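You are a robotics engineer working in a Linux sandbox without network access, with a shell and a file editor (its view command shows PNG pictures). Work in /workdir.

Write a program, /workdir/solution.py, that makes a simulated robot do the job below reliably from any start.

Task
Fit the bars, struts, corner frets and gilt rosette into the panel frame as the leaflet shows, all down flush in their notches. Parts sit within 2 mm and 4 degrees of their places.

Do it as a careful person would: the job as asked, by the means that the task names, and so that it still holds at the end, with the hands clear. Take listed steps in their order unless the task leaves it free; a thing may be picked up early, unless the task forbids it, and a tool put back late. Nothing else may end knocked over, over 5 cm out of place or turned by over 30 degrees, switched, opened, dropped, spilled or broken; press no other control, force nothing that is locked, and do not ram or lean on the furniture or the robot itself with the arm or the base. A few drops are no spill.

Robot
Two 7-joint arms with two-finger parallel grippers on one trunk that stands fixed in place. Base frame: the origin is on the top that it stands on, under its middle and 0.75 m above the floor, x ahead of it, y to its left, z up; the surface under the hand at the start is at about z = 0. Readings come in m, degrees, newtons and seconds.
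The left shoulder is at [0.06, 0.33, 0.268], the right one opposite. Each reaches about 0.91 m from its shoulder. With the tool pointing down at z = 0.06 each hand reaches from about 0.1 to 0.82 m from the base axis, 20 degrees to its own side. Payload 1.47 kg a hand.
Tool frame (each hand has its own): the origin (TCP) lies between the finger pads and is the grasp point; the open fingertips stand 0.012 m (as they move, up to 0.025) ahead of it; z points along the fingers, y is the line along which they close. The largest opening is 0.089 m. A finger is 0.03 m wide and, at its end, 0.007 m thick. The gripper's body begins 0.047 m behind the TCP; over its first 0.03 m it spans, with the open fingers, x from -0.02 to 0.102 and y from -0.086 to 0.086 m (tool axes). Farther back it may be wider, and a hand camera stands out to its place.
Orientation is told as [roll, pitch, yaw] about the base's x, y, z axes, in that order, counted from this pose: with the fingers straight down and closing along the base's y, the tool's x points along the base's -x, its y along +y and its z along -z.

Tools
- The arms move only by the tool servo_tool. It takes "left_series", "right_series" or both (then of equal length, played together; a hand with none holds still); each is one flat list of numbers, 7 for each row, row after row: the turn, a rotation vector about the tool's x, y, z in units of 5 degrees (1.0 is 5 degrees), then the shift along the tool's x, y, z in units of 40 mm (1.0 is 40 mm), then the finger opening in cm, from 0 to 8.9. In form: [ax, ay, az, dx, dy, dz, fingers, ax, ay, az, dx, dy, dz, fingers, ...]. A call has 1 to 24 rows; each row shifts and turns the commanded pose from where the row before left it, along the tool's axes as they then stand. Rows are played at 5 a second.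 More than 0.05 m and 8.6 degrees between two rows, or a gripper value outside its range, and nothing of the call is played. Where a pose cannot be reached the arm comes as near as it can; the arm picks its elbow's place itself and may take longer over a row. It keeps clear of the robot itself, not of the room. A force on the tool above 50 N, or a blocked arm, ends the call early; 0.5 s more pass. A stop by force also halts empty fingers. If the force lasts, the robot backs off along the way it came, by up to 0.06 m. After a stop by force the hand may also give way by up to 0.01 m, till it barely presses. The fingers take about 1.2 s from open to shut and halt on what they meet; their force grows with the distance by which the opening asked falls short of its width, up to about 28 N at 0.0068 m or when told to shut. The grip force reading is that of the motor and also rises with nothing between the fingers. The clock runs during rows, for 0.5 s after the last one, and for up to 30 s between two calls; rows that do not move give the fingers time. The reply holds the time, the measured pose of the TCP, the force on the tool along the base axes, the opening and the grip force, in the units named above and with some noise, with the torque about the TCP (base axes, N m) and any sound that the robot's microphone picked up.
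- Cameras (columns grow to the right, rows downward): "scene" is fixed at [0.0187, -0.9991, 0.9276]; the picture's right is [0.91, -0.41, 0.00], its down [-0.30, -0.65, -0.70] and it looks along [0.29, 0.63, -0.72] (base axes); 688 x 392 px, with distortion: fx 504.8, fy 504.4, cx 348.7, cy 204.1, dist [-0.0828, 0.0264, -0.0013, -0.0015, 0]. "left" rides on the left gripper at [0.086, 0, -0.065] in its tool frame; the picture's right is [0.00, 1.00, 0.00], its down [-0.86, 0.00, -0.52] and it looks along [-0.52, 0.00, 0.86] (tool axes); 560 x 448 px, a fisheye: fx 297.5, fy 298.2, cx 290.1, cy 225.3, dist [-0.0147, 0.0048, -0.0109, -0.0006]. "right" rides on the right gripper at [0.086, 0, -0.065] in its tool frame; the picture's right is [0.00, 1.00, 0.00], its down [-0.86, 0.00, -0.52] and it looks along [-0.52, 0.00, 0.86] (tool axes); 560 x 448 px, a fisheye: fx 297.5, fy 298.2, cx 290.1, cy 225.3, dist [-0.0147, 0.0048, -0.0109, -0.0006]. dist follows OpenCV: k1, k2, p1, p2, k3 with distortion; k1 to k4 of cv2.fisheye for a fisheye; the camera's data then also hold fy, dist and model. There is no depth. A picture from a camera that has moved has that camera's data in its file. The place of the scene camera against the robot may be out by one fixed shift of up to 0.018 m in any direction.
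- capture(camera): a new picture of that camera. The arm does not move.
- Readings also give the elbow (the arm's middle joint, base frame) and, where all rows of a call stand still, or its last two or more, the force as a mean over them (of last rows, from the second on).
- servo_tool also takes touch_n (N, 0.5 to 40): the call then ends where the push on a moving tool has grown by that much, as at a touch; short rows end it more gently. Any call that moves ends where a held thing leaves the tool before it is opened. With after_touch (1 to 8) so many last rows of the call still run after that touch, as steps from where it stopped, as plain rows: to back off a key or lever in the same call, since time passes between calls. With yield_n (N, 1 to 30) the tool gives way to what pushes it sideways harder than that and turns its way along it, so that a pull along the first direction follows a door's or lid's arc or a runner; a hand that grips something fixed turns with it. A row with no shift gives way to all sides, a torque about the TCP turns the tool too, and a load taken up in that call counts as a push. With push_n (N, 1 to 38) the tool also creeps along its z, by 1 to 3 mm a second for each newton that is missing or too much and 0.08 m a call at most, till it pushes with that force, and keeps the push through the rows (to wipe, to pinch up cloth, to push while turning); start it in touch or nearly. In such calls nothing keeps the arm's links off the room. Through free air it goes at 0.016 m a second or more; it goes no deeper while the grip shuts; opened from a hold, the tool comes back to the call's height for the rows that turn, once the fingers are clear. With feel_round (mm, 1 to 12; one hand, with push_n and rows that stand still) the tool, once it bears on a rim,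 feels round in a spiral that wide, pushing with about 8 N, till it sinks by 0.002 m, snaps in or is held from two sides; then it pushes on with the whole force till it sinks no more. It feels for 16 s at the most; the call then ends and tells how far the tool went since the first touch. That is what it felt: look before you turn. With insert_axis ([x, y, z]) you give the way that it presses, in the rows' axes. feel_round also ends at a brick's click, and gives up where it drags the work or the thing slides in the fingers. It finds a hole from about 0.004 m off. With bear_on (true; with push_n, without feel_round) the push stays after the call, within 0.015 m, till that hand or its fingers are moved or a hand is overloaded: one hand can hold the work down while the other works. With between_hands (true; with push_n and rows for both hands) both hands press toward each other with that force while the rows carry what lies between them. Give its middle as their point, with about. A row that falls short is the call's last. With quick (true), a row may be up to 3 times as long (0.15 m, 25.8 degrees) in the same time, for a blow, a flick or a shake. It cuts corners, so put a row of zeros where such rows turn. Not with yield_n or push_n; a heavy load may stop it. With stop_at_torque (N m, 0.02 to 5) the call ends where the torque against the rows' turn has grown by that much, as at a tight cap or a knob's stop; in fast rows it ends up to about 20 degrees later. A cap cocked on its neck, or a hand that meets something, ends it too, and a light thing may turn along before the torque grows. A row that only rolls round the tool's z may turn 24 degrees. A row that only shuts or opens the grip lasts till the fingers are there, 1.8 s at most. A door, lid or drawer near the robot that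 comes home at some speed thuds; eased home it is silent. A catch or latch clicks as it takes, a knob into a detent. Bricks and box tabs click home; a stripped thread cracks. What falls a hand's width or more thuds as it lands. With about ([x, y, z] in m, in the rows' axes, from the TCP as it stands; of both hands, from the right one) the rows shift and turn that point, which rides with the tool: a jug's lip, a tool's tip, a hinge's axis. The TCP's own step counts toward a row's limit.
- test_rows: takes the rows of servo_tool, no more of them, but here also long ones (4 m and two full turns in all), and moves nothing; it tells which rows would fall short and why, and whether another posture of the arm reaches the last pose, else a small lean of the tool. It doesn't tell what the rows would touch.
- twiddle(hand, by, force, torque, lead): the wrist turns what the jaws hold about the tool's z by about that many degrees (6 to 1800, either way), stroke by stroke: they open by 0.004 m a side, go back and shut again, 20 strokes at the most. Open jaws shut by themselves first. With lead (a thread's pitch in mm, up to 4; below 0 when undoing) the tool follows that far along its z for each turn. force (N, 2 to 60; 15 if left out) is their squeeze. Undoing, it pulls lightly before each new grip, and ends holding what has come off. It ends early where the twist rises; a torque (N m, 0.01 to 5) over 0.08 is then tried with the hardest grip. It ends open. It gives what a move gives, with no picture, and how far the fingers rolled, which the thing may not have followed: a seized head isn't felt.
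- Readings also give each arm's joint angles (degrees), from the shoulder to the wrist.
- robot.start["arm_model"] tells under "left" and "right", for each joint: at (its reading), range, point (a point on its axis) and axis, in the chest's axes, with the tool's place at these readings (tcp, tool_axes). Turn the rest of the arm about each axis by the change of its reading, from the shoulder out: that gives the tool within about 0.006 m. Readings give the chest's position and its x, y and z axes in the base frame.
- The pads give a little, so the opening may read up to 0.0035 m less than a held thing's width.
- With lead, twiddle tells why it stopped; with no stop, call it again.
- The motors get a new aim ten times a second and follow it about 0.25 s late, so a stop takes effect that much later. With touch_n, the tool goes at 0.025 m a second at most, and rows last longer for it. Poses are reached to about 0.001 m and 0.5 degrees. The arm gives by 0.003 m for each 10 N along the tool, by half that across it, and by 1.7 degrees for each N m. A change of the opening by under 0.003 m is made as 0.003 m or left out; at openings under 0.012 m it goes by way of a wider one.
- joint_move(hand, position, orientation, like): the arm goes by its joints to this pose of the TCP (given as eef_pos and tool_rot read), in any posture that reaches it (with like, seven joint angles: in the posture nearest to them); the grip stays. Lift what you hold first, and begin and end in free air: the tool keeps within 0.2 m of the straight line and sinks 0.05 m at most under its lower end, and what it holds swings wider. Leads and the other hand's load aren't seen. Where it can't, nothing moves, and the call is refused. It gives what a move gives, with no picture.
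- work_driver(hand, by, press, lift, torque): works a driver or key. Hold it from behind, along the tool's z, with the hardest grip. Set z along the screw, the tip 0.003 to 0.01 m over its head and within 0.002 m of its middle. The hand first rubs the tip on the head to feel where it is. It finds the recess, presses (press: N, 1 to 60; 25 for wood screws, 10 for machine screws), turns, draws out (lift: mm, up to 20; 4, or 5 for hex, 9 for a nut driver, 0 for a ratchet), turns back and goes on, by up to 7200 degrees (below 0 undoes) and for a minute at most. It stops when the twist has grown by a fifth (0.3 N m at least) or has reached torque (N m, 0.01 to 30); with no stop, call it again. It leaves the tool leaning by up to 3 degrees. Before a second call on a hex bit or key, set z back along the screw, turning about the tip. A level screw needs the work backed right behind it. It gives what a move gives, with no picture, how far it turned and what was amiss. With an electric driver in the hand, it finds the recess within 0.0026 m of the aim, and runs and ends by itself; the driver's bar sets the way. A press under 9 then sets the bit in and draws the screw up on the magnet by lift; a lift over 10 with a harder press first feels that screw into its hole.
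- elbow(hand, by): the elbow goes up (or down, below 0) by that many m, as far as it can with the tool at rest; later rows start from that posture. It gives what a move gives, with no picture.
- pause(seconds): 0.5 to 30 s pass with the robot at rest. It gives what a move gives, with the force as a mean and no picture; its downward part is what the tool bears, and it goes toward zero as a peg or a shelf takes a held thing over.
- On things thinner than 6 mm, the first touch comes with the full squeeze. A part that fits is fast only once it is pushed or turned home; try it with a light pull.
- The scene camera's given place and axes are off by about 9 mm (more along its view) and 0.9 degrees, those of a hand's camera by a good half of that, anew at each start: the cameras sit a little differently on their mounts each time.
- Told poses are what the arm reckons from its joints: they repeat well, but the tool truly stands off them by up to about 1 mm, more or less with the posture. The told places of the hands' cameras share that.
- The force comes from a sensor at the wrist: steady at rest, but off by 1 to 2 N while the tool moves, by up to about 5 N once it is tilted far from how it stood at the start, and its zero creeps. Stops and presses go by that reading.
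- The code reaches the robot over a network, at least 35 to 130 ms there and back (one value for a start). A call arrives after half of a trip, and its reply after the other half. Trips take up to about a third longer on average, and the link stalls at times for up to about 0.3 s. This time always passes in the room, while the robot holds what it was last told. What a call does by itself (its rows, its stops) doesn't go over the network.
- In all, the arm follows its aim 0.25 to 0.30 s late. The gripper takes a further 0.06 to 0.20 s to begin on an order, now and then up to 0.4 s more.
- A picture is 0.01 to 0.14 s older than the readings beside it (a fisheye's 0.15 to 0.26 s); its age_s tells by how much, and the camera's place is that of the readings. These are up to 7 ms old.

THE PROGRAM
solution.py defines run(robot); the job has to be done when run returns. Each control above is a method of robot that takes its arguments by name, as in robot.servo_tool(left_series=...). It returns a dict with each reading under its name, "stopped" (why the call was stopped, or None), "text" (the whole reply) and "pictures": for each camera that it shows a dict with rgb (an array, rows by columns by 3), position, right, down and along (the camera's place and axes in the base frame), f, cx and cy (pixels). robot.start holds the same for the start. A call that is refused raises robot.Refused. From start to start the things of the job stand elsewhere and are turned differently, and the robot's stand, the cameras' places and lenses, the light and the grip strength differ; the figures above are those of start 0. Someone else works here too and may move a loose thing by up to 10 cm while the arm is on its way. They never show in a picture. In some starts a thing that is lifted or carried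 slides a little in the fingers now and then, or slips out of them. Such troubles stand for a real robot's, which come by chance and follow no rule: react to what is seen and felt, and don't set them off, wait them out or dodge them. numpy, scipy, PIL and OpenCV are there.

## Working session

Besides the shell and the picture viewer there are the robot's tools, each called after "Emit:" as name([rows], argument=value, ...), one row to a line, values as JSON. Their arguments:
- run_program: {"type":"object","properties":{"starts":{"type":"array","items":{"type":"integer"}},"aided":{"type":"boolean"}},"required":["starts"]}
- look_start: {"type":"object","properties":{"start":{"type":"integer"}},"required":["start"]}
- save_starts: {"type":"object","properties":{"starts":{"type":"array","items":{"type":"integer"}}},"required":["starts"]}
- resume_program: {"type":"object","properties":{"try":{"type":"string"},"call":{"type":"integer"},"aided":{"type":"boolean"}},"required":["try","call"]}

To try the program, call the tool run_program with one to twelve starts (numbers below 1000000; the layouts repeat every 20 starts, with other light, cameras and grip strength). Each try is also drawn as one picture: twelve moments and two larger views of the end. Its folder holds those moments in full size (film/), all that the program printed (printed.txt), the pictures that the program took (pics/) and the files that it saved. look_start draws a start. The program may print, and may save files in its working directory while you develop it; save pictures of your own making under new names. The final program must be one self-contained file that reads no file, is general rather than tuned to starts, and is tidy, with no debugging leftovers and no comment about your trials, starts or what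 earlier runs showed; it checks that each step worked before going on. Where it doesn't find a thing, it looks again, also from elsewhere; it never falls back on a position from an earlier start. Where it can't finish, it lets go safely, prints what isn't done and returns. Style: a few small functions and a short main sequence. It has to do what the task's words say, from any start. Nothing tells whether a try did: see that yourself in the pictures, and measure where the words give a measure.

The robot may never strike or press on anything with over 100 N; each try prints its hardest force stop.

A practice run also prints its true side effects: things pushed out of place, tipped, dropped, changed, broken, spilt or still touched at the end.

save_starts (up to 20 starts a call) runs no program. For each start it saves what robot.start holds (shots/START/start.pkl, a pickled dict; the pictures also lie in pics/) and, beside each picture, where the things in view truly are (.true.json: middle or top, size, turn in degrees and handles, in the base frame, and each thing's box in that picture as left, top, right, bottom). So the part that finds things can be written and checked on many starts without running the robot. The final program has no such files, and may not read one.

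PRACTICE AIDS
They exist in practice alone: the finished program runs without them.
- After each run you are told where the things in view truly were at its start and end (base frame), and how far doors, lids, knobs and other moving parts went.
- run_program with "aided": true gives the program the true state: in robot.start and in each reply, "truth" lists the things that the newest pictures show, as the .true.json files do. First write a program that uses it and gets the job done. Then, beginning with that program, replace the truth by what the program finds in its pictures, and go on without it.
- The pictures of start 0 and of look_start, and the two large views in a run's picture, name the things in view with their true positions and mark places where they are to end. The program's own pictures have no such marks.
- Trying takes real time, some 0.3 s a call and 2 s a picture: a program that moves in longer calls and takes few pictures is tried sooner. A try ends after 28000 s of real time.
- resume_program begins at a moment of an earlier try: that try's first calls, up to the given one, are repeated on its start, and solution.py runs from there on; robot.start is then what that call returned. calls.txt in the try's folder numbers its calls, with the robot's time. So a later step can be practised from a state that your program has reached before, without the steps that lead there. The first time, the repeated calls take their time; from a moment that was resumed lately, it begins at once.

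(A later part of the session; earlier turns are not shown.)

```bash
cd /workdir; cat src/a_geom.py src/b_view.py
```

```text
"""Fit bars, struts, corner frets and rosette into the lattice panel frame.

The hand cameras are calibrated on the frame. Parts are found by their outlines and measured by
their edges, then picked up, let into their notches by feel and checked, in the leaflet's order.
Poses are 4 x 4 matrices, lengths are metres; only the drawings of the parts are in millimetres.
"""
import itertools
from collections import namedtuple

import cv2
import numpy as np
from numpy.linalg import inv, norm
from scipy.spatial.transform import Rotation

DEBUG = False
MM, DEG = 0.001, np.pi / 180
UP = np.array([0.0, 0.0, 1.0])
DOWN = np.diag([-1.0, 1.0, -1.0, 1.0])


class Setback(Exception):
    """A step did not work out; the caller looks again and tries anew."""


# ---------------------------------------------------------------- poses

def pose(place=(0, 0, 0), turn=(0, 0, 0)):
    """The pose at a place with a rotation vector; a stack of either gives a stack of poses."""
    T = np.zeros(np.broadcast_shapes(np.shape(place), np.shape(turn))[:-1] + (4, 4))
    T[..., :3, :3], T[..., :3, 3], T[..., 3, 3] = Rotation.from_rotvec(turn).as_matrix(), place, 1
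    return T


def spin(degrees):
    return pose(turn=UP * degrees * DEG)


def rotvec(T):
    return Rotation.from_matrix(T[..., :3, :3]).as_rotvec()


def apply(T, points):
    """Points moved by a pose, or by each pose of a stack."""
    return points @ np.swapaxes(T[..., :3, :3], -1, -2) + T[..., None, :3, 3]


def nudge(T, step):
    """T shifted by step[:3] and turned about its own origin by step[3:], both in base axes."""
    T = T.copy()
    T[:3, :3] = Rotation.from_rotvec(step[3:]).as_matrix() @ T[:3, :3]
    T[:3, 3] += step[:3]
    return T


def raised(T, height):
    return pose(UP * height) @ T


def levelled(T, height):
    """The upright pose at that height nearest to T."""
    return pose([*T[:2, 3], height], UP * np.arctan2(T[1, 0], T[0, 0]))


def gap_between(A, B):
    """Distance and angle between two poses."""
    return norm(A[:3, 3] - B[:3, 3]), norm(rotvec(inv(A) @ B))


def shortest_turn(a, b):
    """Rotation vector that lays unit vector a onto unit vector b."""
    axis = np.cross(a, b)
    return axis / (norm(axis) + 1e-12) * np.arctan2(norm(axis), a @ b)


def wrapped(angle):
    return (angle + np.pi) % (2 * np.pi) - np.pi


# ---------------------------------------------------------------- shapes

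def as_boxes(rows):
    """Rows (x0, x1, y0, y1, z0, z1) in mm as an array [box, low or high, axis]."""
    return np.array(rows, float).reshape(-1, 3, 2).transpose(0, 2, 1) * MM


def distance(boxes, points):
    """Signed distance of points from a union of boxes."""
    best = np.full(points.shape[:-1], np.inf)
    for low, high in boxes:
        out = np.maximum(low - points, points - high)
        best = np.minimum(best, norm(np.maximum(out, 0), axis=-1) + np.minimum(out.max(-1), 0))
    return best


def lattice(*axes):
    return np.stack(np.meshgrid(*axes, indexing="ij"), -1).reshape(-1, len(axes)).astype(float)


def spread(low, high, step):
    count = max(1, round((high - low) / step))
    return low + (np.arange(count) + 0.5) / count * (high - low)


def convex_edges(boxes, step):
    """Samples of the outer edges of a union of boxes: [sample, (point, along, outward), axis]."""
    found = []
    for low, high in boxes:
        for a in range(3):
            along = np.eye(3)[a]
            quadrants = lattice(*[[0] if k == a else [-1, 1] for k in range(3)])
            points = lattice(*[spread(low[k] + MM, high[k] - MM, step) if k == a else [low[k], high[k]]
                               for k in range(3)])
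            filled = distance(boxes, points[:, None] + 1e-5 * quadrants) < 0
            found += [(p, along, -quadrants[f][0]) for p, f in zip(points, filled) if f.sum() == 1]
    return np.array(found)


def skin(boxes, step):
    """Samples of the surface of a union of boxes, and their outward normals times their areas."""
    points, normals = [], []
    for (low, high), a, sign in itertools.product(boxes, range(3), (-1, 1)):
        face = lattice(*[[(low, high)[sign > 0][k]] if k == a else spread(low[k], high[k], step) for k in range(3)])
        outward, area = sign * np.eye(3)[a], np.prod(np.delete(high - low, a)) / len(face)
        face = face[distance(boxes, face + 1e-5 * outward) > 0]
        points, normals = points + list(face), normals + [outward * area] * len(face)
    return np.array(points), np.array(normals)


def rail(upper, lower):
    """A stick 12 wide and 18 high along x, from the spans of its upper and its lower half."""
    return [(a, b, -6, 6, 0, 9) for a, b in upper] + [(a, b, -6, 6, -9, 0) for a, b in lower]


def notched(end, notches, width=12.8):
    marks = [-end] + [at + side * width / 2 for at in notches for side in (-1, 1)] + [end]
    return list(zip(marks[::2], marks[1::2]))


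def quarters(rows, count):
    """The boxes together with their copies turned by quarter turns about z."""
    if count == 0:
        return []
    return rows + quarters([(-y1, -y0, x0, x1, z0, z1) for x0, x1, y0, y1, z0, z1 in rows], count - 1)


def pinch(x, y, turn, cost, width=12, z=4.5):
    """Two faces for the pads, width apart round (x, y, z); at turn 0 the fingers shut along y."""
    return Pinch(np.array([x, y, z]) * MM, spin(turn)[:3, 1], width * MM, cost)


def face_pinch(x, y, cost):
    """The top and the bottom face round (x, y), for a part that lies on its side."""
    return Pinch(np.array([x, y, 0]) * MM, UP, 18 * MM, cost)


Pinch = namedtuple("Pinch", "centre axis width cost")
Part = namedtuple("Part", "shape T")


class Shape:
    """A thing made of boxes, with its origin at the middle height of the finished lattice.

    Places are where it belongs in the frame, twins the turns that leave it looking the same,
    overturns those that leave it looking nearly so, sides the ways it can lie half overturned,
    and tops the spots to press it home by.
    """

    def __init__(self, name, rows, rounded=(), pinches=(), places=(), symmetry=1, overturns=(), sides=(), tops=[(0, 0, 9)]):
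        self.name, self.pinches, self.tops = name, pinches, np.array(tops) * MM
        self.boxes = as_boxes(list(rows) + list(rounded))
        edges = convex_edges(as_boxes(rows), 2.5 * MM)
        self.edges = edges[distance(as_boxes(rounded), edges[:, 0]) > 2 * MM]
        self.skin, self.normals = skin(self.boxes, 7 * MM)
        self.middle = self.skin.mean(0)
        self.places = [spin(turn) @ pose((x * MM, y * MM, 0)) for x, y, turn in places]
        self.twins = [spin(360 / symmetry * k) for k in range(symmetry)]
        self.overturns = [pose(turn=np.array(turn) * DEG) for turn in [(0, 0, 0), *overturns]]
        self.sides = [pose(UP * -3 * MM, np.array(turn) * DEG) for turn in sides]


def frame_shapes():
    """The frame, and the same with only the bold line where its walls meet the paper."""
    side = [(116, 128.2, -128.2, 128.2, -13, 9), (110, 116, -116, 116, -13, 0)]
    side += [(110, 116, a, b, 0, 9) for a, b in notched(116, (-79, -42, 0, 42, 79), 13.2)]
    whole, bold = [Shape("frame", quarters(side, 4)) for _ in range(2)]
    whole.edges = whole.edges[whole.edges[:, 0, 2] > -7 * MM]
    foot = np.array([((0.11, y, -0.009), (0, 1, 0), (-1, 0, 0.1)) for y in spread(-0.107, 0.107, 2 * MM)])
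    bold.edges = np.concatenate([foot @ spin(90 * k)[:3, :3].T for k in range(4)])
    whole.edges = np.concatenate([whole.edges, bold.edges])
    return whole, bold


FRAME, PAPER = frame_shapes()
FRAME_HEIGHT = 0.025
BOARD = as_boxes([(-900, 900, -900, 900, -90, -25), (-165, 165, -390, 390, -25, -13)])
BACKING = as_boxes([(-129, 129, -129, 129, -13, -9)])

ROLLS = [(90, 0, 0), (270, 0, 0), (180, 0, 0)]
BAR_ENDS = [pinch(s * way, 0, 0, cost) for s, cost in ((62, 4), (92, 9)) for way in (1, -1)]
BAR_ENDS += [face_pinch(s, 0, abs(s) / 12) for s in (21, -21, 64, -64, 92, -92)]
NOTCHED = Shape("notched bar", rail(notched(114.8, (-42, 0, 42)), [(-109.5, 109.5)]),
                pinches=[pinch(21, 0, 0, 0), pinch(-21, 0, 0, 0)] + BAR_ENDS,
                places=[(0, 42, 90), (0, 42, 270)], symmetry=2, overturns=ROLLS)
BRIDGING = Shape("bridging bar", rail(notched(114.8, [0]), notched(109.5, (-42, 42))),
                 pinches=[pinch(15, 0, 0, 0), pinch(-15, 0, 0, 0)] + BAR_ENDS,
                 places=[(0, 42, 0), (0, 42, 180)], symmetry=2, overturns=ROLLS)
STRUT = Shape("strut", rail([(-35.8, 35.8)], [(-30.5, 30.5)]),
              pinches=[pinch(s, 0, 0, abs(s) / 8) for s in (0, -20, 20)] + [pinch(0, 0, 90, 2, 71.6)]
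              + [face_pinch(s, 0, 1 + abs(s) / 8) for s in (0, -20, 20)],
              places=[(79, 0, turn) for turn in (0, 90, 180, 270)], symmetry=2, overturns=ROLLS)
FRET = Shape("corner fret", rail([(-6, 35.8)], [(-6, 30.5)]) + [(-6, 6, 6, 35.8, 0, 9), (-6, 6, 6, 30.5, -9, 0)],
             pinches=[p for s in (23.5, 27) for p in (pinch(s, 0, 0, s / 8 - 3), pinch(0, s, 90, s / 8 - 3))]
             + [pinch(14.9, 0, 90, 2, 41.8), pinch(0, 14.9, 0, 2, 41.8), pinch(14.9, 14.9, 45, 2, 59.1)]
             + [face_pinch(x, y, 1) for x, y in ((0, 0), (20, 0), (0, 20))],
             places=[(79, 79, turn) for turn in (0, 90, 180, 270)],
             overturns=[(127.28, 127.28, 0)], sides=[(90, 0, 0), (0, -90, 0)], tops=[(34, 0, 9), (0, 34, 9)])
ROSETTE = Shape("rosette", quarters(rail([(6, 41)], [(6, 35.5)]), 4) + rail([(-6, 6)], [(-6, 6)]),
                rounded=quarters([(10, 17, -10, 10, 9, 20)], 4) + [(-10, 10, -10, 10, 9, 22)],
                pinches=[pinch(0, 0, turn, 0, 37, 15) for turn in (0, 45, 90, 135)]
                + [pinch(35 * x, 35 * y, 90 * y, 5) for x, y in ((1, 0), (0, 1), (-1, 0), (0, -1))],
                places=[(0, 0, 0)], symmetry=4, tops=[(0, 0, 22)])
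ORDER = [NOTCHED, BRIDGING, STRUT, FRET, ROSETTE]
BARS, STICKS = ORDER[:2], ORDER[:3]


# ---------------------------------------------------------------- pictures

def sample(image, pixels):
    """The image's values at an array of pixels; zero outside it."""
    count = pixels.size // 2
    rows = np.resize(pixels.astype(np.float32), (count // 1000 + 1, 1000, 2))
    values = cv2.remap(image, rows, None, cv2.INTER_LINEAR).reshape(-1, *image.shape[2:])
    return values[:count].reshape(pixels.shape[:-1] + image.shape[2:])


def hidden(boxes, T, eye, points):
    """Which points a thing at pose T hides from the eye."""
    start = apply(inv(T), eye[None])
    ray = (apply(inv(T), points) - start)[:, None] + 1e-12
    enter, leave = (boxes[:, 0] - start) / ray, (boxes[:, 1] - start) / ray
    near, far = np.minimum(enter, leave).max(-1), np.maximum(enter, leave).min(-1)
    return ((near < far) & (near < 1) & (far > 0)).any(-1)


def fingertip(opening):
    """How far the fingertips stand ahead of the TCP."""
    return np.interp(opening, np.array([0, 12, 30, 45, 65, 89]) * MM, [24.3, 25, 24.8, 23.4, 20, 12.3]) * MM


def gripper_outline(opening):
    """Boxes in the tool frame that cover what the hand camera sees of its own gripper."""
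    inner, tip = opening / 2 / MM - 0.8, fingertip(opening) / MM
    rows = [(-16, 16, inner, inner + 9, -30, tip + 1), (-16, 16, inner, inner + 14, -30, tip - 15),
            (-17, 18, inner, inner + 21, -60, tip - 39), (-17, 18, inner, 80, -60, tip - 50)]
    rows += [(x0, x1, -y1, -y0, z0, z1) for x0, x1, y0, y1, z0, z1 in rows]
    return as_boxes(rows + [(-30, 30, -70, 70, -60, -41)])


class View:
    """One picture of a hand camera, with the pose T that the camera truly had."""

    def __init__(self, picture, tool, opening, mount):
        self.lens, self.tool, self.opening = picture, tool, opening
        self.image = 16 * np.sqrt(picture["rgb"].astype(np.float32) + 3)
        axes = Rotation.from_matrix(np.array([picture[k] for k in ("right", "down", "along")]).T)
        self.told = pose(picture["position"], axes.as_rotvec())
        self.mount(mount)

    def mount(self, offset):
        """Take on the camera's offset from its told pose, and mask the gripper and the lens rim."""
        self.T = self.told @ pose(offset[:3], offset[3:])
        self.clear = np.zeros(self.image.shape[:2], np.float32)
        cv2.circle(self.clear, (round(self.lens["cx"]), round(self.lens["cy"])), round(self.lens["f"] * 0.98), 1, -1)
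        self.clear[self.outline(gripper_outline(self.opening), self.tool)] = 0

    def pixel(self, points):
        lens = self.lens
        q = (points - self.T[:3, 3]) @ self.T[:3, :3]
        radius = np.hypot(q[..., 0], q[..., 1]) + 1e-12
        angle = np.minimum(np.arctan2(radius, q[..., 2]), 1.3)
        scale = angle * np.polyval([*lens["dist"][::-1], 1], angle ** 2) / radius
        return np.stack([lens["f"] * scale * q[..., 0] + lens["cx"], lens["fy"] * scale * q[..., 1] + lens["cy"]], -1)

    def outline(self, boxes, T):
        """The pixels that boxes at pose T cover."""
        mask = np.zeros(self.image.shape[:2], np.uint8)
        for low, high in boxes:
            long = np.argmax(high - low)
            cuts = np.linspace(low[long], high[long], 2 + int((high - low)[long] / 0.02))
            for piece in zip(cuts, cuts[1:]):
                corners = lattice(*[piece if k == long else (low[k], high[k]) for k in range(3)])
                hull = cv2.convexHull((self.pixel(apply(T, corners)) * 16).astype(np.int32))
                cv2.fillConvexPoly(mask, hull, 1, shift=4)
        return mask > 0

    def flat(self, image, corner, size, step):
        """The picture as a map [x, y] of the level plane through corner."""
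        cells = lattice(np.arange(size[0]), np.arange(size[1]), [0]).reshape(*size, 3)
        return sample(image, self.pixel(corner + cells * step))


# ---------------------------------------------------------------- fitting edges

def measure(view, shape, T, reach, others=()):
    """Seek the shape's visible edges within reach pixels of where pose T puts them.

    Gives the edge points, the pixels that each moves across its edge per metre of shift,
    the offsets found in pixels, and how distinct each find is (0 to 1).
    """
    points = apply(T, shape.edges[:, 0])
    along, outward = shape.edges[:, 1] @ T[:3, :3].T, shape.edges[:, 2] @ T[:3, :3].T
    seen = np.nonzero(sample(view.clear, view.pixel(points)) > 0.99)[0]
    for other, at in [(shape, T), *others]:
        seen = seen[~hidden(other.boxes, at, view.T[:3, 3], points[seen] + 0.2 * MM * outward[seen])]
    if not len(seen):
        return np.zeros((0, 3)), np.zeros((0, 3)), np.zeros(0), np.zeros(0)
    points, pixels = points[seen], view.pixel(points[seen])
    slope = np.stack([(view.pixel(points + 1e-5 * axis) - pixels) / 1e-5 for axis in np.eye(3)], -1)
    tangent = np.einsum("nij,nj->ni", slope, along[seen])
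    tangent /= norm(tangent, axis=1, keepdims=True)
    normal = tangent[:, ::-1] * [1, -1]
    steps = np.arange(-reach - 1.5, reach + 1.6, 0.5)
    strip = normal[:, None, None] * steps[:, None, None] + tangent[:, None, None] * np.arange(-2, 3)[:, None]
    profile = sample(view.image, pixels[:, None, None] + strip).mean(2)
    slope, jump = np.einsum("ni,nij->nj", normal, slope), profile[:, 4:] - profile[:, :-4]
    change, boldness = norm(jump, axis=-1), 0.5
    if shape is PAPER:
        inward = np.sign(np.sum(slope * outward[seen], axis=1, keepdims=True))
        change, boldness = np.maximum(jump.sum(-1) * inward, 0), 2
    before, here, after, steps = change[:, :-2], change[:, 1:-1], change[:, 2:], steps[3:-3]
    merit = (here >= before) * (here > after) * here ** boldness * np.exp(-0.7 * (steps / reach) ** 2)
    best = np.arange(len(merit)), merit.argmax(1)
    before, here, after = before[best], here[best], after[best]
    offset = steps[best[1]] + 0.25 * np.clip((before - after) / np.minimum(before - 2 * here + after, -1e-6), -1, 1)
    weight = (merit[best] > 0) * here ** 2 / (here ** 2 + 15 ** 2)
    return points, slope, offset, weight


def levers(points, slope, centre):
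    """Pixels of edge movement per shift and per turn about centre."""
    return np.c_[slope, np.cross(points - centre, slope)]


def robust_step(A, offset, weight, so_far, sigma, reach):
    """Least squares that sheds outliers and keeps so_far + step within about sigma of zero."""
    step, stiffness = np.zeros(A.shape[1]), 1 / np.square(sigma)
    for slack in (1.0, 0.7, 0.5, 0.33, 0.33):
        w = 0.3 * weight / (1 + ((offset - A @ step) / (slack * reach)) ** 2) ** 2
        step = np.linalg.solve(A.T @ (A * w[:, None]) + np.diag(stiffness), A.T @ (w * offset) - stiffness * so_far)
    return step


def fit(views, shape, T, sigma, reaches, others=(), axes=np.eye(3)):
    """Refine pose T on the edges in the views; sigma is its freedom along and about the axes."""
    basis, total, start = np.kron(np.eye(2), axes), np.zeros(6), T
    for reach in reaches:
        points, slope, offset, weight = map(np.concatenate, zip(*[measure(v, shape, T, reach, others) for v in views]))
        total += robust_step(levers(points, slope, T[:3, 3]) @ basis, offset, weight, total, sigma, reach)
        T = nudge(start, basis @ total)
    return T


def support(views, shape, T, others=()):
    """The share of the visible edges that the pictures show where pose T puts them, and their number."""
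    _, _, offset, weight = map(np.concatenate, zip(*[measure(v, shape, T, 2.5, others) for v in views]))
    return np.sum(weight * np.exp(-0.5 * offset ** 2)) / max(len(weight), 1), len(weight)


def firmness(views, shape, T, others=()):
    """The support of the edges along the shape's x and of those along its y."""
    _, slope, offset, weight = map(np.concatenate, zip(*[measure(v, shape, T, 2.5, others) for v in views]))
    across = np.abs(slope @ T[:3, :2]).argmax(1)
    return [(round(float(np.sum((weight * np.exp(-0.5 * offset ** 2))[across == k]) / max((across == k).sum(), 1)), 2), int((across == k).sum())) for k in (0, 1)]


def fit_mount(views, shape, frame, mount, reaches, seated):
    """Refine the camera's offset and the frame's pose together; each view may stray a little."""
    sigma = [0.008] * 3 + [0.01] * 3 + [0.02, 0.02, 1e-5, 1e-5, 1e-5, 0.1] + ([4e-4] * 3 + [1e-3] * 3) * len(views)
    total = np.r_[mount, np.zeros(len(sigma) - 6)]
    start = frame = levelled(frame, FRAME_HEIGHT)
    for reach in reaches:
        blocks = []
        for k, view in enumerate(views, 2):
            view.mount(total[:6])
            view.T = nudge(view.T, total[6 * k:6 * k + 6])
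            points, slope, offset, weight = measure(view, shape, frame, reach, [(s, frame @ T) for s, T in seated])
            A = np.zeros((len(points), len(total)))
            A[:, 6 * k:6 * k + 6] = by_camera = -levers(points, slope, view.T[:3, 3])
            A[:, :6] = by_camera @ np.kron(np.eye(2), view.T[:3, :3])
            A[:, 6:12] = levers(points, slope, frame[:3, 3])
            blocks.append((A, offset, weight))
        total += robust_step(*map(np.concatenate, zip(*blocks)), total, sigma, reach)
        frame = nudge(start, total[6:12])
    return levelled(frame, FRAME_HEIGHT), total[:6]


def spot_frame(view):
    """Rough pose of the frame, a pale square in a dark rim, or None."""
    step, size = 3 * MM, (261, 261)
    corner = np.r_[view.T[:2, 3] - 0.39, 0.02]
    shade = 2 * np.log(view.flat(view.image.mean(2), corner, size, step) + 1)
    clear = view.flat(view.clear, corner, size, step)
    cells = lattice(np.arange(-60, 61), np.arange(-60, 61), [0]) * step
    best = 0.3, None
    for turn in range(-45, 45, 3):
        sides = []
        for side in range(4):
            x, y = apply(spin(-turn - 90 * side), cells).T[:2].reshape(2, 121, 121)
            bands = [((abs(x - at) < 0.007) & (abs(y) < 0.1)).astype(np.float32) for at in (0.095, 0.119)]
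            pale, dark = [cv2.filter2D(shade * clear, -1, b) / (cv2.filter2D(clear, -1, b) + 3) for b in bands]
            sides.append(pale - dark)
        contrast = np.min(sides, 0)
        cell = np.unravel_index(contrast.argmax(), size)
        if contrast[cell] > best[0]:
            best = contrast[cell], pose([*(corner[:2] + np.array(cell) * step), FRAME_HEIGHT]) @ spin(turn)
    return best[1]
```

```bash
cd /workdir; cat src/c_find.py src/d_hand.py src/e_plan.py
```

```text
# ---------------------------------------------------------------- finding parts

RANDOM = np.random.default_rng(0)


def paper_colour(view, frame):
    cells = lattice(spread(-0.1, 0.1, 0.008), spread(-0.1, 0.1, 0.008), [-0.009])
    colours = sample(view.image, view.pixel(apply(frame, cells)))
    return np.median(colours[colours[:, 1] >= np.percentile(colours[:, 1], 70)], 0)


def woodiness(view, paper):
    """Per pixel: 1 for red wood or gold, -1 for anything else, 0 where unsure."""
    red, green, blue = 2 * np.log(cv2.GaussianBlur(view.image, (0, 0), 0.8) / paper).transpose(2, 0, 1)
    redder = (red - green) / np.interp(green, [-2.5, -1, 0], [0.4, 0.2, 0.08]) - 1
    golden = np.min([green - blue - 0.4, red - green + 0.1, green + 1.3], 0) / 0.3
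    return (np.interp(np.maximum(redder, golden), [-1, 0, 0.4], [-1, 0, 1]) * view.clear).astype(np.float32)


def explain(views, part):
    """Take a known thing out of the views' wood maps."""
    for view in views:
        taken = cv2.dilate(view.outline(part.shape.boxes, part.T).astype(np.uint8), np.ones((3, 3))) > 0
        view.wood[taken & ((view.wood < 0) if part.shape is FRAME else (view.wood > 0))] = 0


def cover(views, shape, poses, count=np.positive):
    """For each pose, the wood maps summed over the area that the shape would show."""
    points, total = apply(poses, shape.skin), 0
    for view in views:
        rays = apply(inv(poses), view.T[None, :3, 3])[:, 0] - shape.middle
        facing = np.maximum(rays / norm(rays, axis=1, keepdims=True) @ shape.normals.T, 0)
        total = total + (facing * count(sample(view.wood, view.pixel(points)))).sum(1)
    return total * (points[..., 2].min(1) > -4 * MM)


def ground(work, points):
    """Height of the table, board or paper under points."""
    on_board, on_paper = [(np.abs((points - T[:3, 3]) @ T[:3, :2]) < size).all(-1)
                          for T, size in ((work.board, (0.165, 0.39)), (work.frame, 0.11))]
    return 0.012 * on_board + 0.004 * on_paper


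def climb(work, views, shape, spot, flat):
    """Poses of the shape through a spot that cover the most wood, by random climbing; the best first."""
    count, middle = 400 if flat else 900, shape.middle
    turns = UP * RANDOM.uniform(-np.pi, np.pi, (count, 1)) if flat else Rotation.random(count, RANDOM).as_rotvec()
    poses = pose(spot, turns) @ pose(-shape.skin[RANDOM.integers(len(shape.skin), size=count)])
    if flat:
        poses[:, 2, 3] = ground(work, apply(poses, middle[None])[:, 0]) + 9 * MM
    spans = shape.skin.var(0)
    freedom = np.r_[(spans / 0.006 ** 2) ** 0.25, 1 / np.sqrt(spans.sum() - spans)] * ([1, 1, 0, 0, 0, 1] if flat else 1)
    scores = cover(views, shape, poses)
    for size in np.geomspace(5 * MM, 0.8 * MM, 30 if flat else 70):
        best = np.argsort(-scores)[:max(int(count * (size / (10 * MM)) ** 2), 16)]
        poses, scores = poses[best], scores[best]
        steps = RANDOM.uniform(-1, 1, (len(poses), 6)) ** 5 * 4 * size * freedom
        trials = poses @ pose(middle + steps[:, :3], steps[:, 3:]) @ pose(-middle)
        gains = cover(views, shape, trials) - scores
        poses[gains > 0], scores = trials[gains > 0], scores + np.maximum(gains, 0)
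    return poses[np.argsort(-scores)]


def distinct(shape, poses, count):
    """The first few poses that differ clearly from each other."""
    kept = []
    for T in poses:
        if all(distance(shape.boxes, apply(inv(other) @ T, shape.skin)).max() > 4 * MM for other in kept):
            kept.append(T)
    return kept[:count]


def refined(views, part, others, flat):
    """The part fitted to its edges; a flat one only slides and turns about the vertical."""
    others, T = [o for o in others if norm(o.T[:3, 3] - part.T[:3, 3]) < 0.25], part.T
    sigma = np.r_[[2 * MM] * 3, [6 * DEG] * 3] * ([1, 1, 1e-3, 1e-4, 1e-4, 1] if flat else 1)
    for reaches in ((5, 4, 3), (3, 2)):
        T = fit(views, part.shape, T, sigma, reaches, others)
    return Part(part.shape, T), *support(views, part.shape, T, others)


def at_rest(work, part):
    """Whether a part can lie so: on the table in front of the leaflet, on the board or on things there."""
    points = apply(part.T, part.shape.skin)
    middle = points.mean(0)
    if any(np.mean(distance(shape.boxes, apply(inv(T), points)) < MM) > 0.5 for shape, T in work.things()):
        return False
    low = points[:, 2].min() < (0.037 if ground(work, middle) else 0.004) and middle[2] < 0.06
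    return low and middle[0] < work.board[0, 3] + 0.2


def guesses(work, views, spot, flat):
    """Parts that could be the wood at a spot, along with those that look much like them."""
    parts = [Part(shape, T) for shape in ORDER for T in distinct(shape, climb(work, views, shape, spot, flat), 2)]
    areas = np.array([cover(views, shape, T[None])[0] for shape, T in parts])
    parts = [part for part, area in zip(parts, areas) if area > 0.75 * areas.max()]
    parts += [Part(other, T) for shape, T in parts if shape in BARS for other in BARS if other is not shape]
    return parts if flat else [Part(shape, T @ over) for shape, T in parts for over in shape.overturns]


def identify(work, views, spot):
    """The part that best explains the wood at a spot, or None. Flat and upright is the likeliest."""
    best = 0, None, 0
    for flat in (True, False):
        for guess in guesses(work, views, spot, flat):
            part, edges, count = refined(views, guess, work.things(), flat)
            wood, whole = [cover(views, part.shape, part.T[None], way)[0] for way in (np.positive, np.abs)]
            merit = ((edges - 0.3) * count + wood / 60e-6) * (1 if flat else 0.85) * (1 if part.T[2, 2] > 0.7 else 0.93)
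            if DEBUG: print('   ', flat, part.shape.name, part.T[:3, 3] * 1e3, part.T[2, :3], round(wood * 1e6), round(wood / (whole + 1e-9), 2), round(edges, 2), count, round(merit))
            if wood > max(1.7 - 2 * edges, 0.25) * whole and edges > 0.42 and merit > best[0] and at_rest(work, part):
                best = merit, part, edges
        if best[2] > 0.55 and best[1].T[2, 3] > 0.018:
            break
    if best[1]: log('   found', best[1].shape.name, best[1].T[:3, 3] * 1e3, best[1].T[2, :3], best[2])
    return best[1]


def find_loose(work, views):
    """Note the parts that the views show, apart from the seated ones."""
    work.loose = []
    for view in views:
        view.wood = woodiness(view, work.paper)
    for thing in work.things():
        explain(views, thing)
    cells = lattice(spread(-0.28, 0.195, 5 * MM), spread(-0.13, 0.56, 5 * MM) * work.hand.side, [-0.015, -0.005, 0.005, 0.015])
    cells = apply(work.board, cells)
    pixels = [view.pixel(cells) for view in views]
    ranges = np.array([norm(cells - v.T[:3, 3], axis=1) + 9 * (sample(v.clear, p) < 1) for v, p in zip(views, pixels)])
    used = (ranges <= np.sort(ranges, 0)[5]) & (ranges < 9)
    untried = used.sum(0) >= 2
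    for _ in range(35):
        votes = sum(sample(cv2.GaussianBlur(v.wood, (0, 0), 2), p) * u for v, p, u in zip(views, pixels, used))
        votes *= untried / (used.sum(0) + 0.5)
        best = votes.argmax()
        if votes[best] < 0.45:
            break
        if DEBUG: print('spot', cells[best] * 1e3, votes[best], np.nonzero(used[:, best])[0])
        part = identify(work, [view for view, u in zip(views, used[:, best]) if u], cells[best])
        if part:
            work.loose.append(part)
            explain(views, part)
        untried &= norm((cells - cells[best])[:, :2], axis=1) > (0.005 if part else 0.025)


# ---------------------------------------------------------------- hands

WIDE = 0.089
USUAL_JOINTS = [0, 0, 0, 130, 0, 60, 0]


def tool_pose(place, yaw, pitch=0):
    """The tool pointing down; a pitch above 0 makes its camera look more steeply down."""
    return pose(place) @ spin(yaw) @ pose(turn=(0, pitch * DEG, 0)) @ DOWN


def lean_and_yaw(T):
    """Split the tool's orientation into a yaw and a lean (a level rotation vector) after it."""
    lean = shortest_turn(-UP, T[:3, 2])
    upright = pose(turn=-lean) @ T @ DOWN
    return lean, np.arctan2(upright[1, 0], upright[0, 0])


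class Hand:
    """One arm with its gripper and camera, and what it has seen in its own coordinates."""

    def __init__(self, robot, name):
        self.robot, self.name, self.reading = robot, name, robot.start
        self.side = 1 if name == "left" else -1
        self.shoulder = np.array(robot.start["arm_model"][name]["point"][1]) + robot.start["chest position"]
        self.opening, self.aim, self.calls, self.mount = WIDE, self.tool, 1, np.zeros(6)

    def read(self, what):
        return np.array(self.reading[f"{self.name}_{what}"])

    @property
    def tool(self):
        turn = Rotation.from_euler("xyz", self.read("tool_rot"), degrees=True)
        return pose(self.read("eef_pos"), turn.as_rotvec()) @ DOWN

    def twist(self, T):
        """About how far the wrist is turned from the middle of its range with the tool at T."""
        away = (T[:3, 3] - 0.25 * T[:3, 2] - self.shoulder)[:2]
        return wrapped(lean_and_yaw(T)[1] - np.arctan2(away[1], away[0]) - np.pi)

    def way(self, goal, pace, unwind=False):
        """Poses from the present aim to goal, pace metres apart at most."""
        (lean0, yaw0), (lean1, yaw1) = lean_and_yaw(self.aim), lean_and_yaw(goal)
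        turn, start = wrapped(yaw1 - yaw0), self.aim[:3, 3]
        if unwind:
            needed = self.twist(goal) - self.side * self.read("joint angles")[6] * DEG
            turn += 2 * np.pi * round((needed - turn) / (2 * np.pi))
        shift = goal[:3, 3] - start
        count = int(np.ceil(max(norm(shift) / pace, (abs(turn) + norm(lean1 - lean0)) / (8 * DEG), 1)))
        return [pose(start + shift * k, lean0 + (lean1 - lean0) * k) @ pose(turn=UP * (yaw0 + turn * k)) @ DOWN
                for k in np.arange(1, count + 1) / count]

    def play(self, poses, **options):
        """Send the tool through the poses; tells whether it was stopped or fell short.

        Rows count from the commanded pose, which is followed here by reckoning: the readings
        scatter round it, so they only correct it by their running mean since the last stop.
        """
        for first in range(0, len(poses), 24):
            rows = []
            for after in poses[first:first + 24]:
                step, self.aim = inv(self.aim) @ after, after
                rows += [*(rotvec(step) / (5 * DEG)), *(step[:3, 3] / 0.04), self.opening * 100]
            self.reading = self.robot.servo_tool(**{f"{self.name}_series": [float(x) for x in rows]}, **options)
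            error = np.r_[self.tool[:3, 3] - self.aim[:3, 3], rotvec(self.tool @ inv(self.aim))]
            free = norm(self.read("ft_force")) < 2
            log('   play', len(rows) // 7, options, self.tool[:3, 3] * 1e3, 'err', error[:3] * 1e3, error[3:] / DEG, 'F', self.read('ft_force'), self.read('ft_torque'), self.read('finger_gap'), self.reading['clock'], 'q', self.read('joint angles').astype(int), 'ez', self.read('elbow')[2], (self.reading['stopped'] or '')[:90], [l for l in self.reading['text'].split('\n') if not l.startswith(('left_', 'right_', 'chest', 'clock', 'stopped'))] or '')
            if self.reading["stopped"] or norm(error[:3]) > (4 if free else 8) * MM or norm(error[3:]) > 3 * DEG:
                self.aim, self.calls = self.tool, 1
                return True
        if free:
            self.calls = min(self.calls + 1, 6)
            self.aim = nudge(self.aim, error / self.calls)
        return False

    def move(self, goal, pace=0.04, unwind=False):
        """Go straight to goal through free air."""
        if self.play(self.way(goal, pace, unwind) + [goal]):
            raise Setback(f"the {self.name} hand was stopped on its way")

    def travel(self, goal, pace=0.04):
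        """Move with the wrist turning the way that keeps it in its range; the elbow sags with that and is put up again."""
        self.move(goal, pace, unwind=True)
        if abs(self.read("joint angles")[2]) > 15:
            self.reading = self.robot.elbow(hand=self.name, by=0.3)
            log('   elbow', (self.tool - self.aim)[:3, 3] * 1e3, 'q', self.read('joint angles').astype(int), 'ez', self.read('elbow')[2], self.reading['stopped'])

    def feel(self, goal, newtons, pace=0.004):
        """Go straight toward goal until something pushes back; tells whether something did."""
        return self.play(self.way(goal, pace), touch_n=newtons)

    def fingers(self, opening):
        """Open or shut the fingers; gives the gap they come to."""
        self.opening = opening
        self.play([self.aim])
        return float(self.read("finger_gap"))

    def look(self):
        picture = self.robot.capture(camera=self.name)["pictures"][self.name]
        return View(picture, self.tool, float(self.read("finger_gap")), self.mount)

    def rise(self, height):
        """Go straight up until the fingertips are at least that high."""
        lacking = height - apply(self.aim, UP[None] * fingertip(0))[0, 2]
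        if lacking > 0:
            self.move(raised(self.aim, lacking), pace=0.02)

    def untangle(self):
        """Where the shoulder or the wrist has flipped over, go aside and back into the usual posture."""
        if np.abs(self.read("joint angles")[[2, 4]]).max() > 75:
            aside = [0.36, 0.36 * self.side, 0.3]
            self.rise(0.15)
            self.play(self.way(tool_pose(aside, 180), 0.04, unwind=True))
            self.reading = self.robot.joint_move(hand=self.name, position=aside, orientation=[0, 0, 180], like=USUAL_JOINTS)
            self.aim, self.calls = self.tool, 1
            log('   UNTANGLED', self.tool[:3, 3] * 1e3, 'q', self.read('joint angles').astype(int), self.reading['stopped'])

    def park(self):
        self.rise(0.15)
        self.travel(tool_pose((0.36, 0.4 * self.side, 0.27), 180 + 90 * self.side))


# ---------------------------------------------------------------- choosing a grasp

Grasp = namedtuple("Grasp", "cost part tool width opening target lift")
BODY = np.r_[lattice([-0.02, 0.04, 0.102], [-0.086, 0, 0.086], [-0.047]), lattice([-0.05, 0.11], [-0.06, 0.06], [-0.1]),
             lattice([-0.05, 0.05], [-0.05, 0.05], [-0.18, -0.28])]


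def finger_points(width, opening):
    """Points in the tool frame over the room that both fingers need while they shut on that width."""
    tip, inner = fingertip(width), opening / 2
    across = np.linspace(-0.015, 0.015, 7)
    points = np.r_[lattice(across, [inner, inner + 0.0075], tip - np.array([0, 4]) * MM),
                   lattice(across, [inner, inner + 0.007, inner + 0.0137], tip - np.array([7.7, 16, 24, 32]) * MM),
                   lattice(across[::6], [inner, inner + 0.007], tip - np.arange(2, 24, 2) * MM),
                   lattice(across[::3], [inner, inner + 0.021], tip - np.array([40, 50]) * MM)]
    return np.r_[points, points * [1, -1, 1]]


def solids(work, but=None):
    """Boxes and poses of all there is to bump into, but for one part."""
    things = [(thing.shape.boxes, thing.T) for thing in work.things() if thing is not but]
    return things + [(BOARD, work.board), (BACKING, work.frame)]


def clearance(points, solids):
    """Least distance of points from the solids, up to 3 cm."""
    gaps = [0.03]
    for boxes, T in solids:
        local = apply(inv(T), points)
        close = ((boxes[:, 0] < local.max(0) + 0.03) & (boxes[:, 1] > local.min(0) - 0.03)).all(1)
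        gaps.append(distance(boxes[close], local).min())
    return min(gaps)


def strain(work, T):
    """A cost for the tool standing at T: for a hard reach, a twisted wrist, a lean, and passing the board's ends."""
    wrist = T[:3, 3] - 0.247 * T[:3, 2] - work.hand.shoulder
    x, y, z = apply(inv(work.board) @ T, BODY).T
    overhang = max((x - 0.17 - 0.4 * z).max(), (np.abs(y) - 0.43 - np.maximum(z - 0.15, 0)).max())
    excesses = [(0.235 - norm(wrist[:2])) / 0.012, (norm(wrist) - 0.62) / 0.012, overhang / 0.02, (0.005 - z.min()) / 0.005,
                (abs(work.hand.twist(T)) / DEG - 125) / 10, (np.arccos(-T[2, 2].clip(-1, 1)) / DEG - 20) / 15]
    return np.sum(np.maximum(excesses, 0) ** 2)


def staleness(work, T):
    """A cost for a grasp like those that were tried before."""
    return sum(3 * max(1 - norm(T[:3, 3] - old[:3, 3]) / 0.03 - norm(T[:3, :3] - old[:3, :3]), 0) for old in work.tried)


def holds(part):
    """Ways to hold a part as it lies: a cost, the tool's pose in the part's frame, and the width between the pads."""
    shape, down = part.shape, -part.T[2, :3]
    for (centre, axis, width, cost), way in itertools.product(shape.pinches, (1, -1)):
        if abs(axis @ down) > 0.75:
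            continue
        y = axis * way
        x = np.cross(y, down) / norm(np.cross(y, down))
        square = pose(centre, Rotation.from_matrix(np.array([x, y, np.cross(x, y)]).T).as_rotvec())
        cost += (x @ (shape.middle - centre) > 3 * MM) * (1.5 if shape in BARS else -0.5)
        pitch, depth, aside = lattice((0, -12, 12, -25, 25, 42, 60), (9.5, 6.5, 4, 2, 0), (0, -7, 7, -12.5, 12.5)).T
        tips = square @ pose(turn=np.outer(pitch * DEG, (0, 1, 0))) @ pose(np.c_[aside, 0 * aside, depth] * MM)
        pads = [lattice(spread(-0.014, 0.014, 2 * MM), [side * (width / 2 - 4 * MM)], spread(-0.015, -MM, MM)) for side in (1, -1)]
        contact = np.min([(distance(shape.boxes, apply(tips, pad)) < 0).mean(1) for pad in pads], 0)
        costs = cost + np.abs(pitch) / 10 + np.abs(aside) / 10 + 1.5 / (contact + 1e-3) - 1.5
        yield from ((c, T @ pose(-UP * fingertip(width)), width) for c, T in zip(costs[contact > 0.11], tips[contact > 0.11]))


def room_to_take(part, tool, width, others):
    """The cost of a tight squeeze for the open fingers round the part, and the best opening."""
    options = [(np.inf, None)]
    if distance(part.shape.boxes, apply(tool, finger_points(width, width + 5 * MM))).min() > 1.2 * MM:
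        for spare, price in ((12 * MM, 0), (8 * MM, 1), (5 * MM, 3)):
            room = clearance(apply(part.T @ tool, finger_points(width, width + spare)), others)
            options += [(price + 2.5 * max(3.5 - room / MM, 0), width + spare)] * bool(room > MM)
    return min(options)


def release_height(target, tool, width, others):
    """How far above the target a part has to be let go for the fingers to be free there, or None."""
    points = apply(target @ tool, finger_points(width, width + 7 * MM))
    free = itertools.takewhile(lambda lift: clearance(points + UP * lift, others) > 0.4 * MM, np.arange(6)[::-1] * MM)
    return min(free, default=None)


def plan_grasp(work, part, targets, best):
    """The cheapest way to take the part to one of the target poses, if it is cheaper than the best so far."""
    others = solids(work, but=part)
    if clearance(apply(raised(part.T, 8 * MM), part.shape.skin), others) < -2 * MM:
        return best
    options = [(cost + strain(work, part.T @ tool) + staleness(work, part.T @ tool), tool, width)
               for cost, tool, width in holds(part)]
    for cost, tool, width in sorted(options, key=lambda option: option[0]):
        if cost >= best.cost:
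            break
        squeeze, opening = room_to_take(part, tool, width, others)
        for target in targets if cost + squeeze < best.cost else ():
            turning = abs(work.hand.twist(target @ tool) - work.hand.twist(part.T @ tool)) / np.pi
            leaning = norm(lean_and_yaw(target @ tool)[0]) / (8 * DEG)
            total = cost + squeeze + strain(work, target @ tool) + turning + leaning
            lift = release_height(target, tool, width, others) if total < best.cost else None
            if lift is not None and total + lift / (3 * MM) < best.cost:
                best = Grasp(total + lift / (3 * MM), part, tool, width, opening, target, lift)
    return best


def free_spots(work, shape, rests, but=None):
    """The roomiest poses for setting a part down on this hand's side of the board, one for each heading."""
    others, spots = solids(work, but)[:-2], []
    middles = lattice([0, -0.04, 0.04, 0.08], np.array([0.22, 0.19, 0.25, 0.28, 0.31, 0.34]) * work.hand.side, [-0.004])
    for rest, turn in itertools.product(rests, range(0, 360, 30)):
        lying = spin(turn) @ pose(apply(rest, shape.middle[None])[0] * [-1, -1, 0]) @ rest
        poses = [work.board @ T for T in pose(middles) @ lying if (np.abs(apply(T, shape.skin)[:, :2]) < (0.16, 0.385)).all()]
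        rooms = [clearance(apply(T, shape.skin), others) for T in poses]
        spots += [poses[np.argmax(rooms)]] if max(rooms, default=0) > 0.012 else []
    return spots


def brinks(work, stick):
    """Poses on the end of the board from which an overturned bar or strut rolls off, a quarter turn nearer to upright."""
    side, others = work.hand.side, solids(work, stick)[:-2]
    offsets = (0, -0.04, 0.04) + (0.08, -0.08, 0.12) * (stick.shape is STRUT)
    poses = [work.board @ pose((x, 0.393 * side, z), (roll * side * DEG, 0, 0)) @ twin
             for x in offsets for roll, z in ((90, -0.007), (180, -0.004)) for twin in stick.shape.twins]
    return [T for T in poses if clearance(apply(T, stick.shape.skin), others) > 0.02]


def resting_places(work, part):
    """Groups of poses to set a part down in: upright or, failing that, nearer to upright by quarter turns."""
    shape, tipped = part.shape, part.T[2, 2] < 0.9
    yield free_spots(work, shape, [np.eye(4)], but=part)
    if tipped and shape in STICKS:
        yield brinks(work, part)
    elif tipped:
        yield free_spots(work, shape, shape.sides, but=part)
        yield free_spots(work, shape, shape.overturns[-1:], but=part)


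def plan_next(work, shape):
    """The best grasp to seat a part of this shape; failing a good one, to shift such a part or one in its way."""
    best, parts = Grasp(80, *[None] * 6), [part for part in work.loose if part.shape is shape]
    seats = [work.frame @ place @ twin for place in work.free_places(shape) for twin in shape.twins]
    for part in parts:
        best = plan_grasp(work, part, seats, best)
    to_seat, best = best, best._replace(cost=best.cost - 10)
    near = [other for other in work.loose if other.shape is not shape
            and clearance(apply(other.T, other.shape.skin), [(shape.boxes, part.T) for part in parts]) < 0.015]
    for group in (parts, near):
        for part in group if best.part is to_seat.part and best.cost > 0 else ():
            for spots in resting_places(work, part):
                best = plan_grasp(work, part, spots, best)
                if best.part:
                    break
    return (to_seat, True) if best.target is to_seat.target else (best, False)


def plan_shove(work, shape):
    """First and last pose of the shut fingers to push a part of this shape out of a tight spot, or None."""
    best, parts = (15, None), [part for part in work.loose if part.shape is shape]
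    for part, turn, aside, length in itertools.product(parts, range(0, 360, 90), (0, -4 * MM, 4 * MM), (0.04, 0.07)):
        points, others = apply(part.T, shape.skin), solids(work, but=part)
        track = levelled(part.T @ pose(shape.middle), points[:, 2].min() + 4 * MM) @ spin(turn)
        shifts = pose(np.linspace(0, length, 6)[:, None] * track[:3, 0])
        behind, swept = apply(inv(track), points)[:, 0].min() - 0.02, apply(shifts, points).reshape(-1, 3)
        if clearance(swept, others[:-2]) < -2 * MM or swept[:, 0].max() > work.board[0, 3] + 0.17:
            continue
        freed = max(clearance(apply(shifts[-1] @ part.T, p.centre[None]), others[:-2]) for p in shape.pinches)
        for yaw in (0, 180):
            path = shifts @ track @ tool_pose((behind, aside, fingertip(0)), yaw)
            room = max(clearance(apply(path, finger_points(0, 0)).reshape(-1, 3), others), 1e-6)
            cost = strain(work, path[0]) + strain(work, path[-1]) + staleness(work, path[0]) + (0.03 - freed) / (2 * MM) + 8 * MM / room
            best = (cost, (path[0], path[-1])) if cost < best[0] else best
    return best[1]
```

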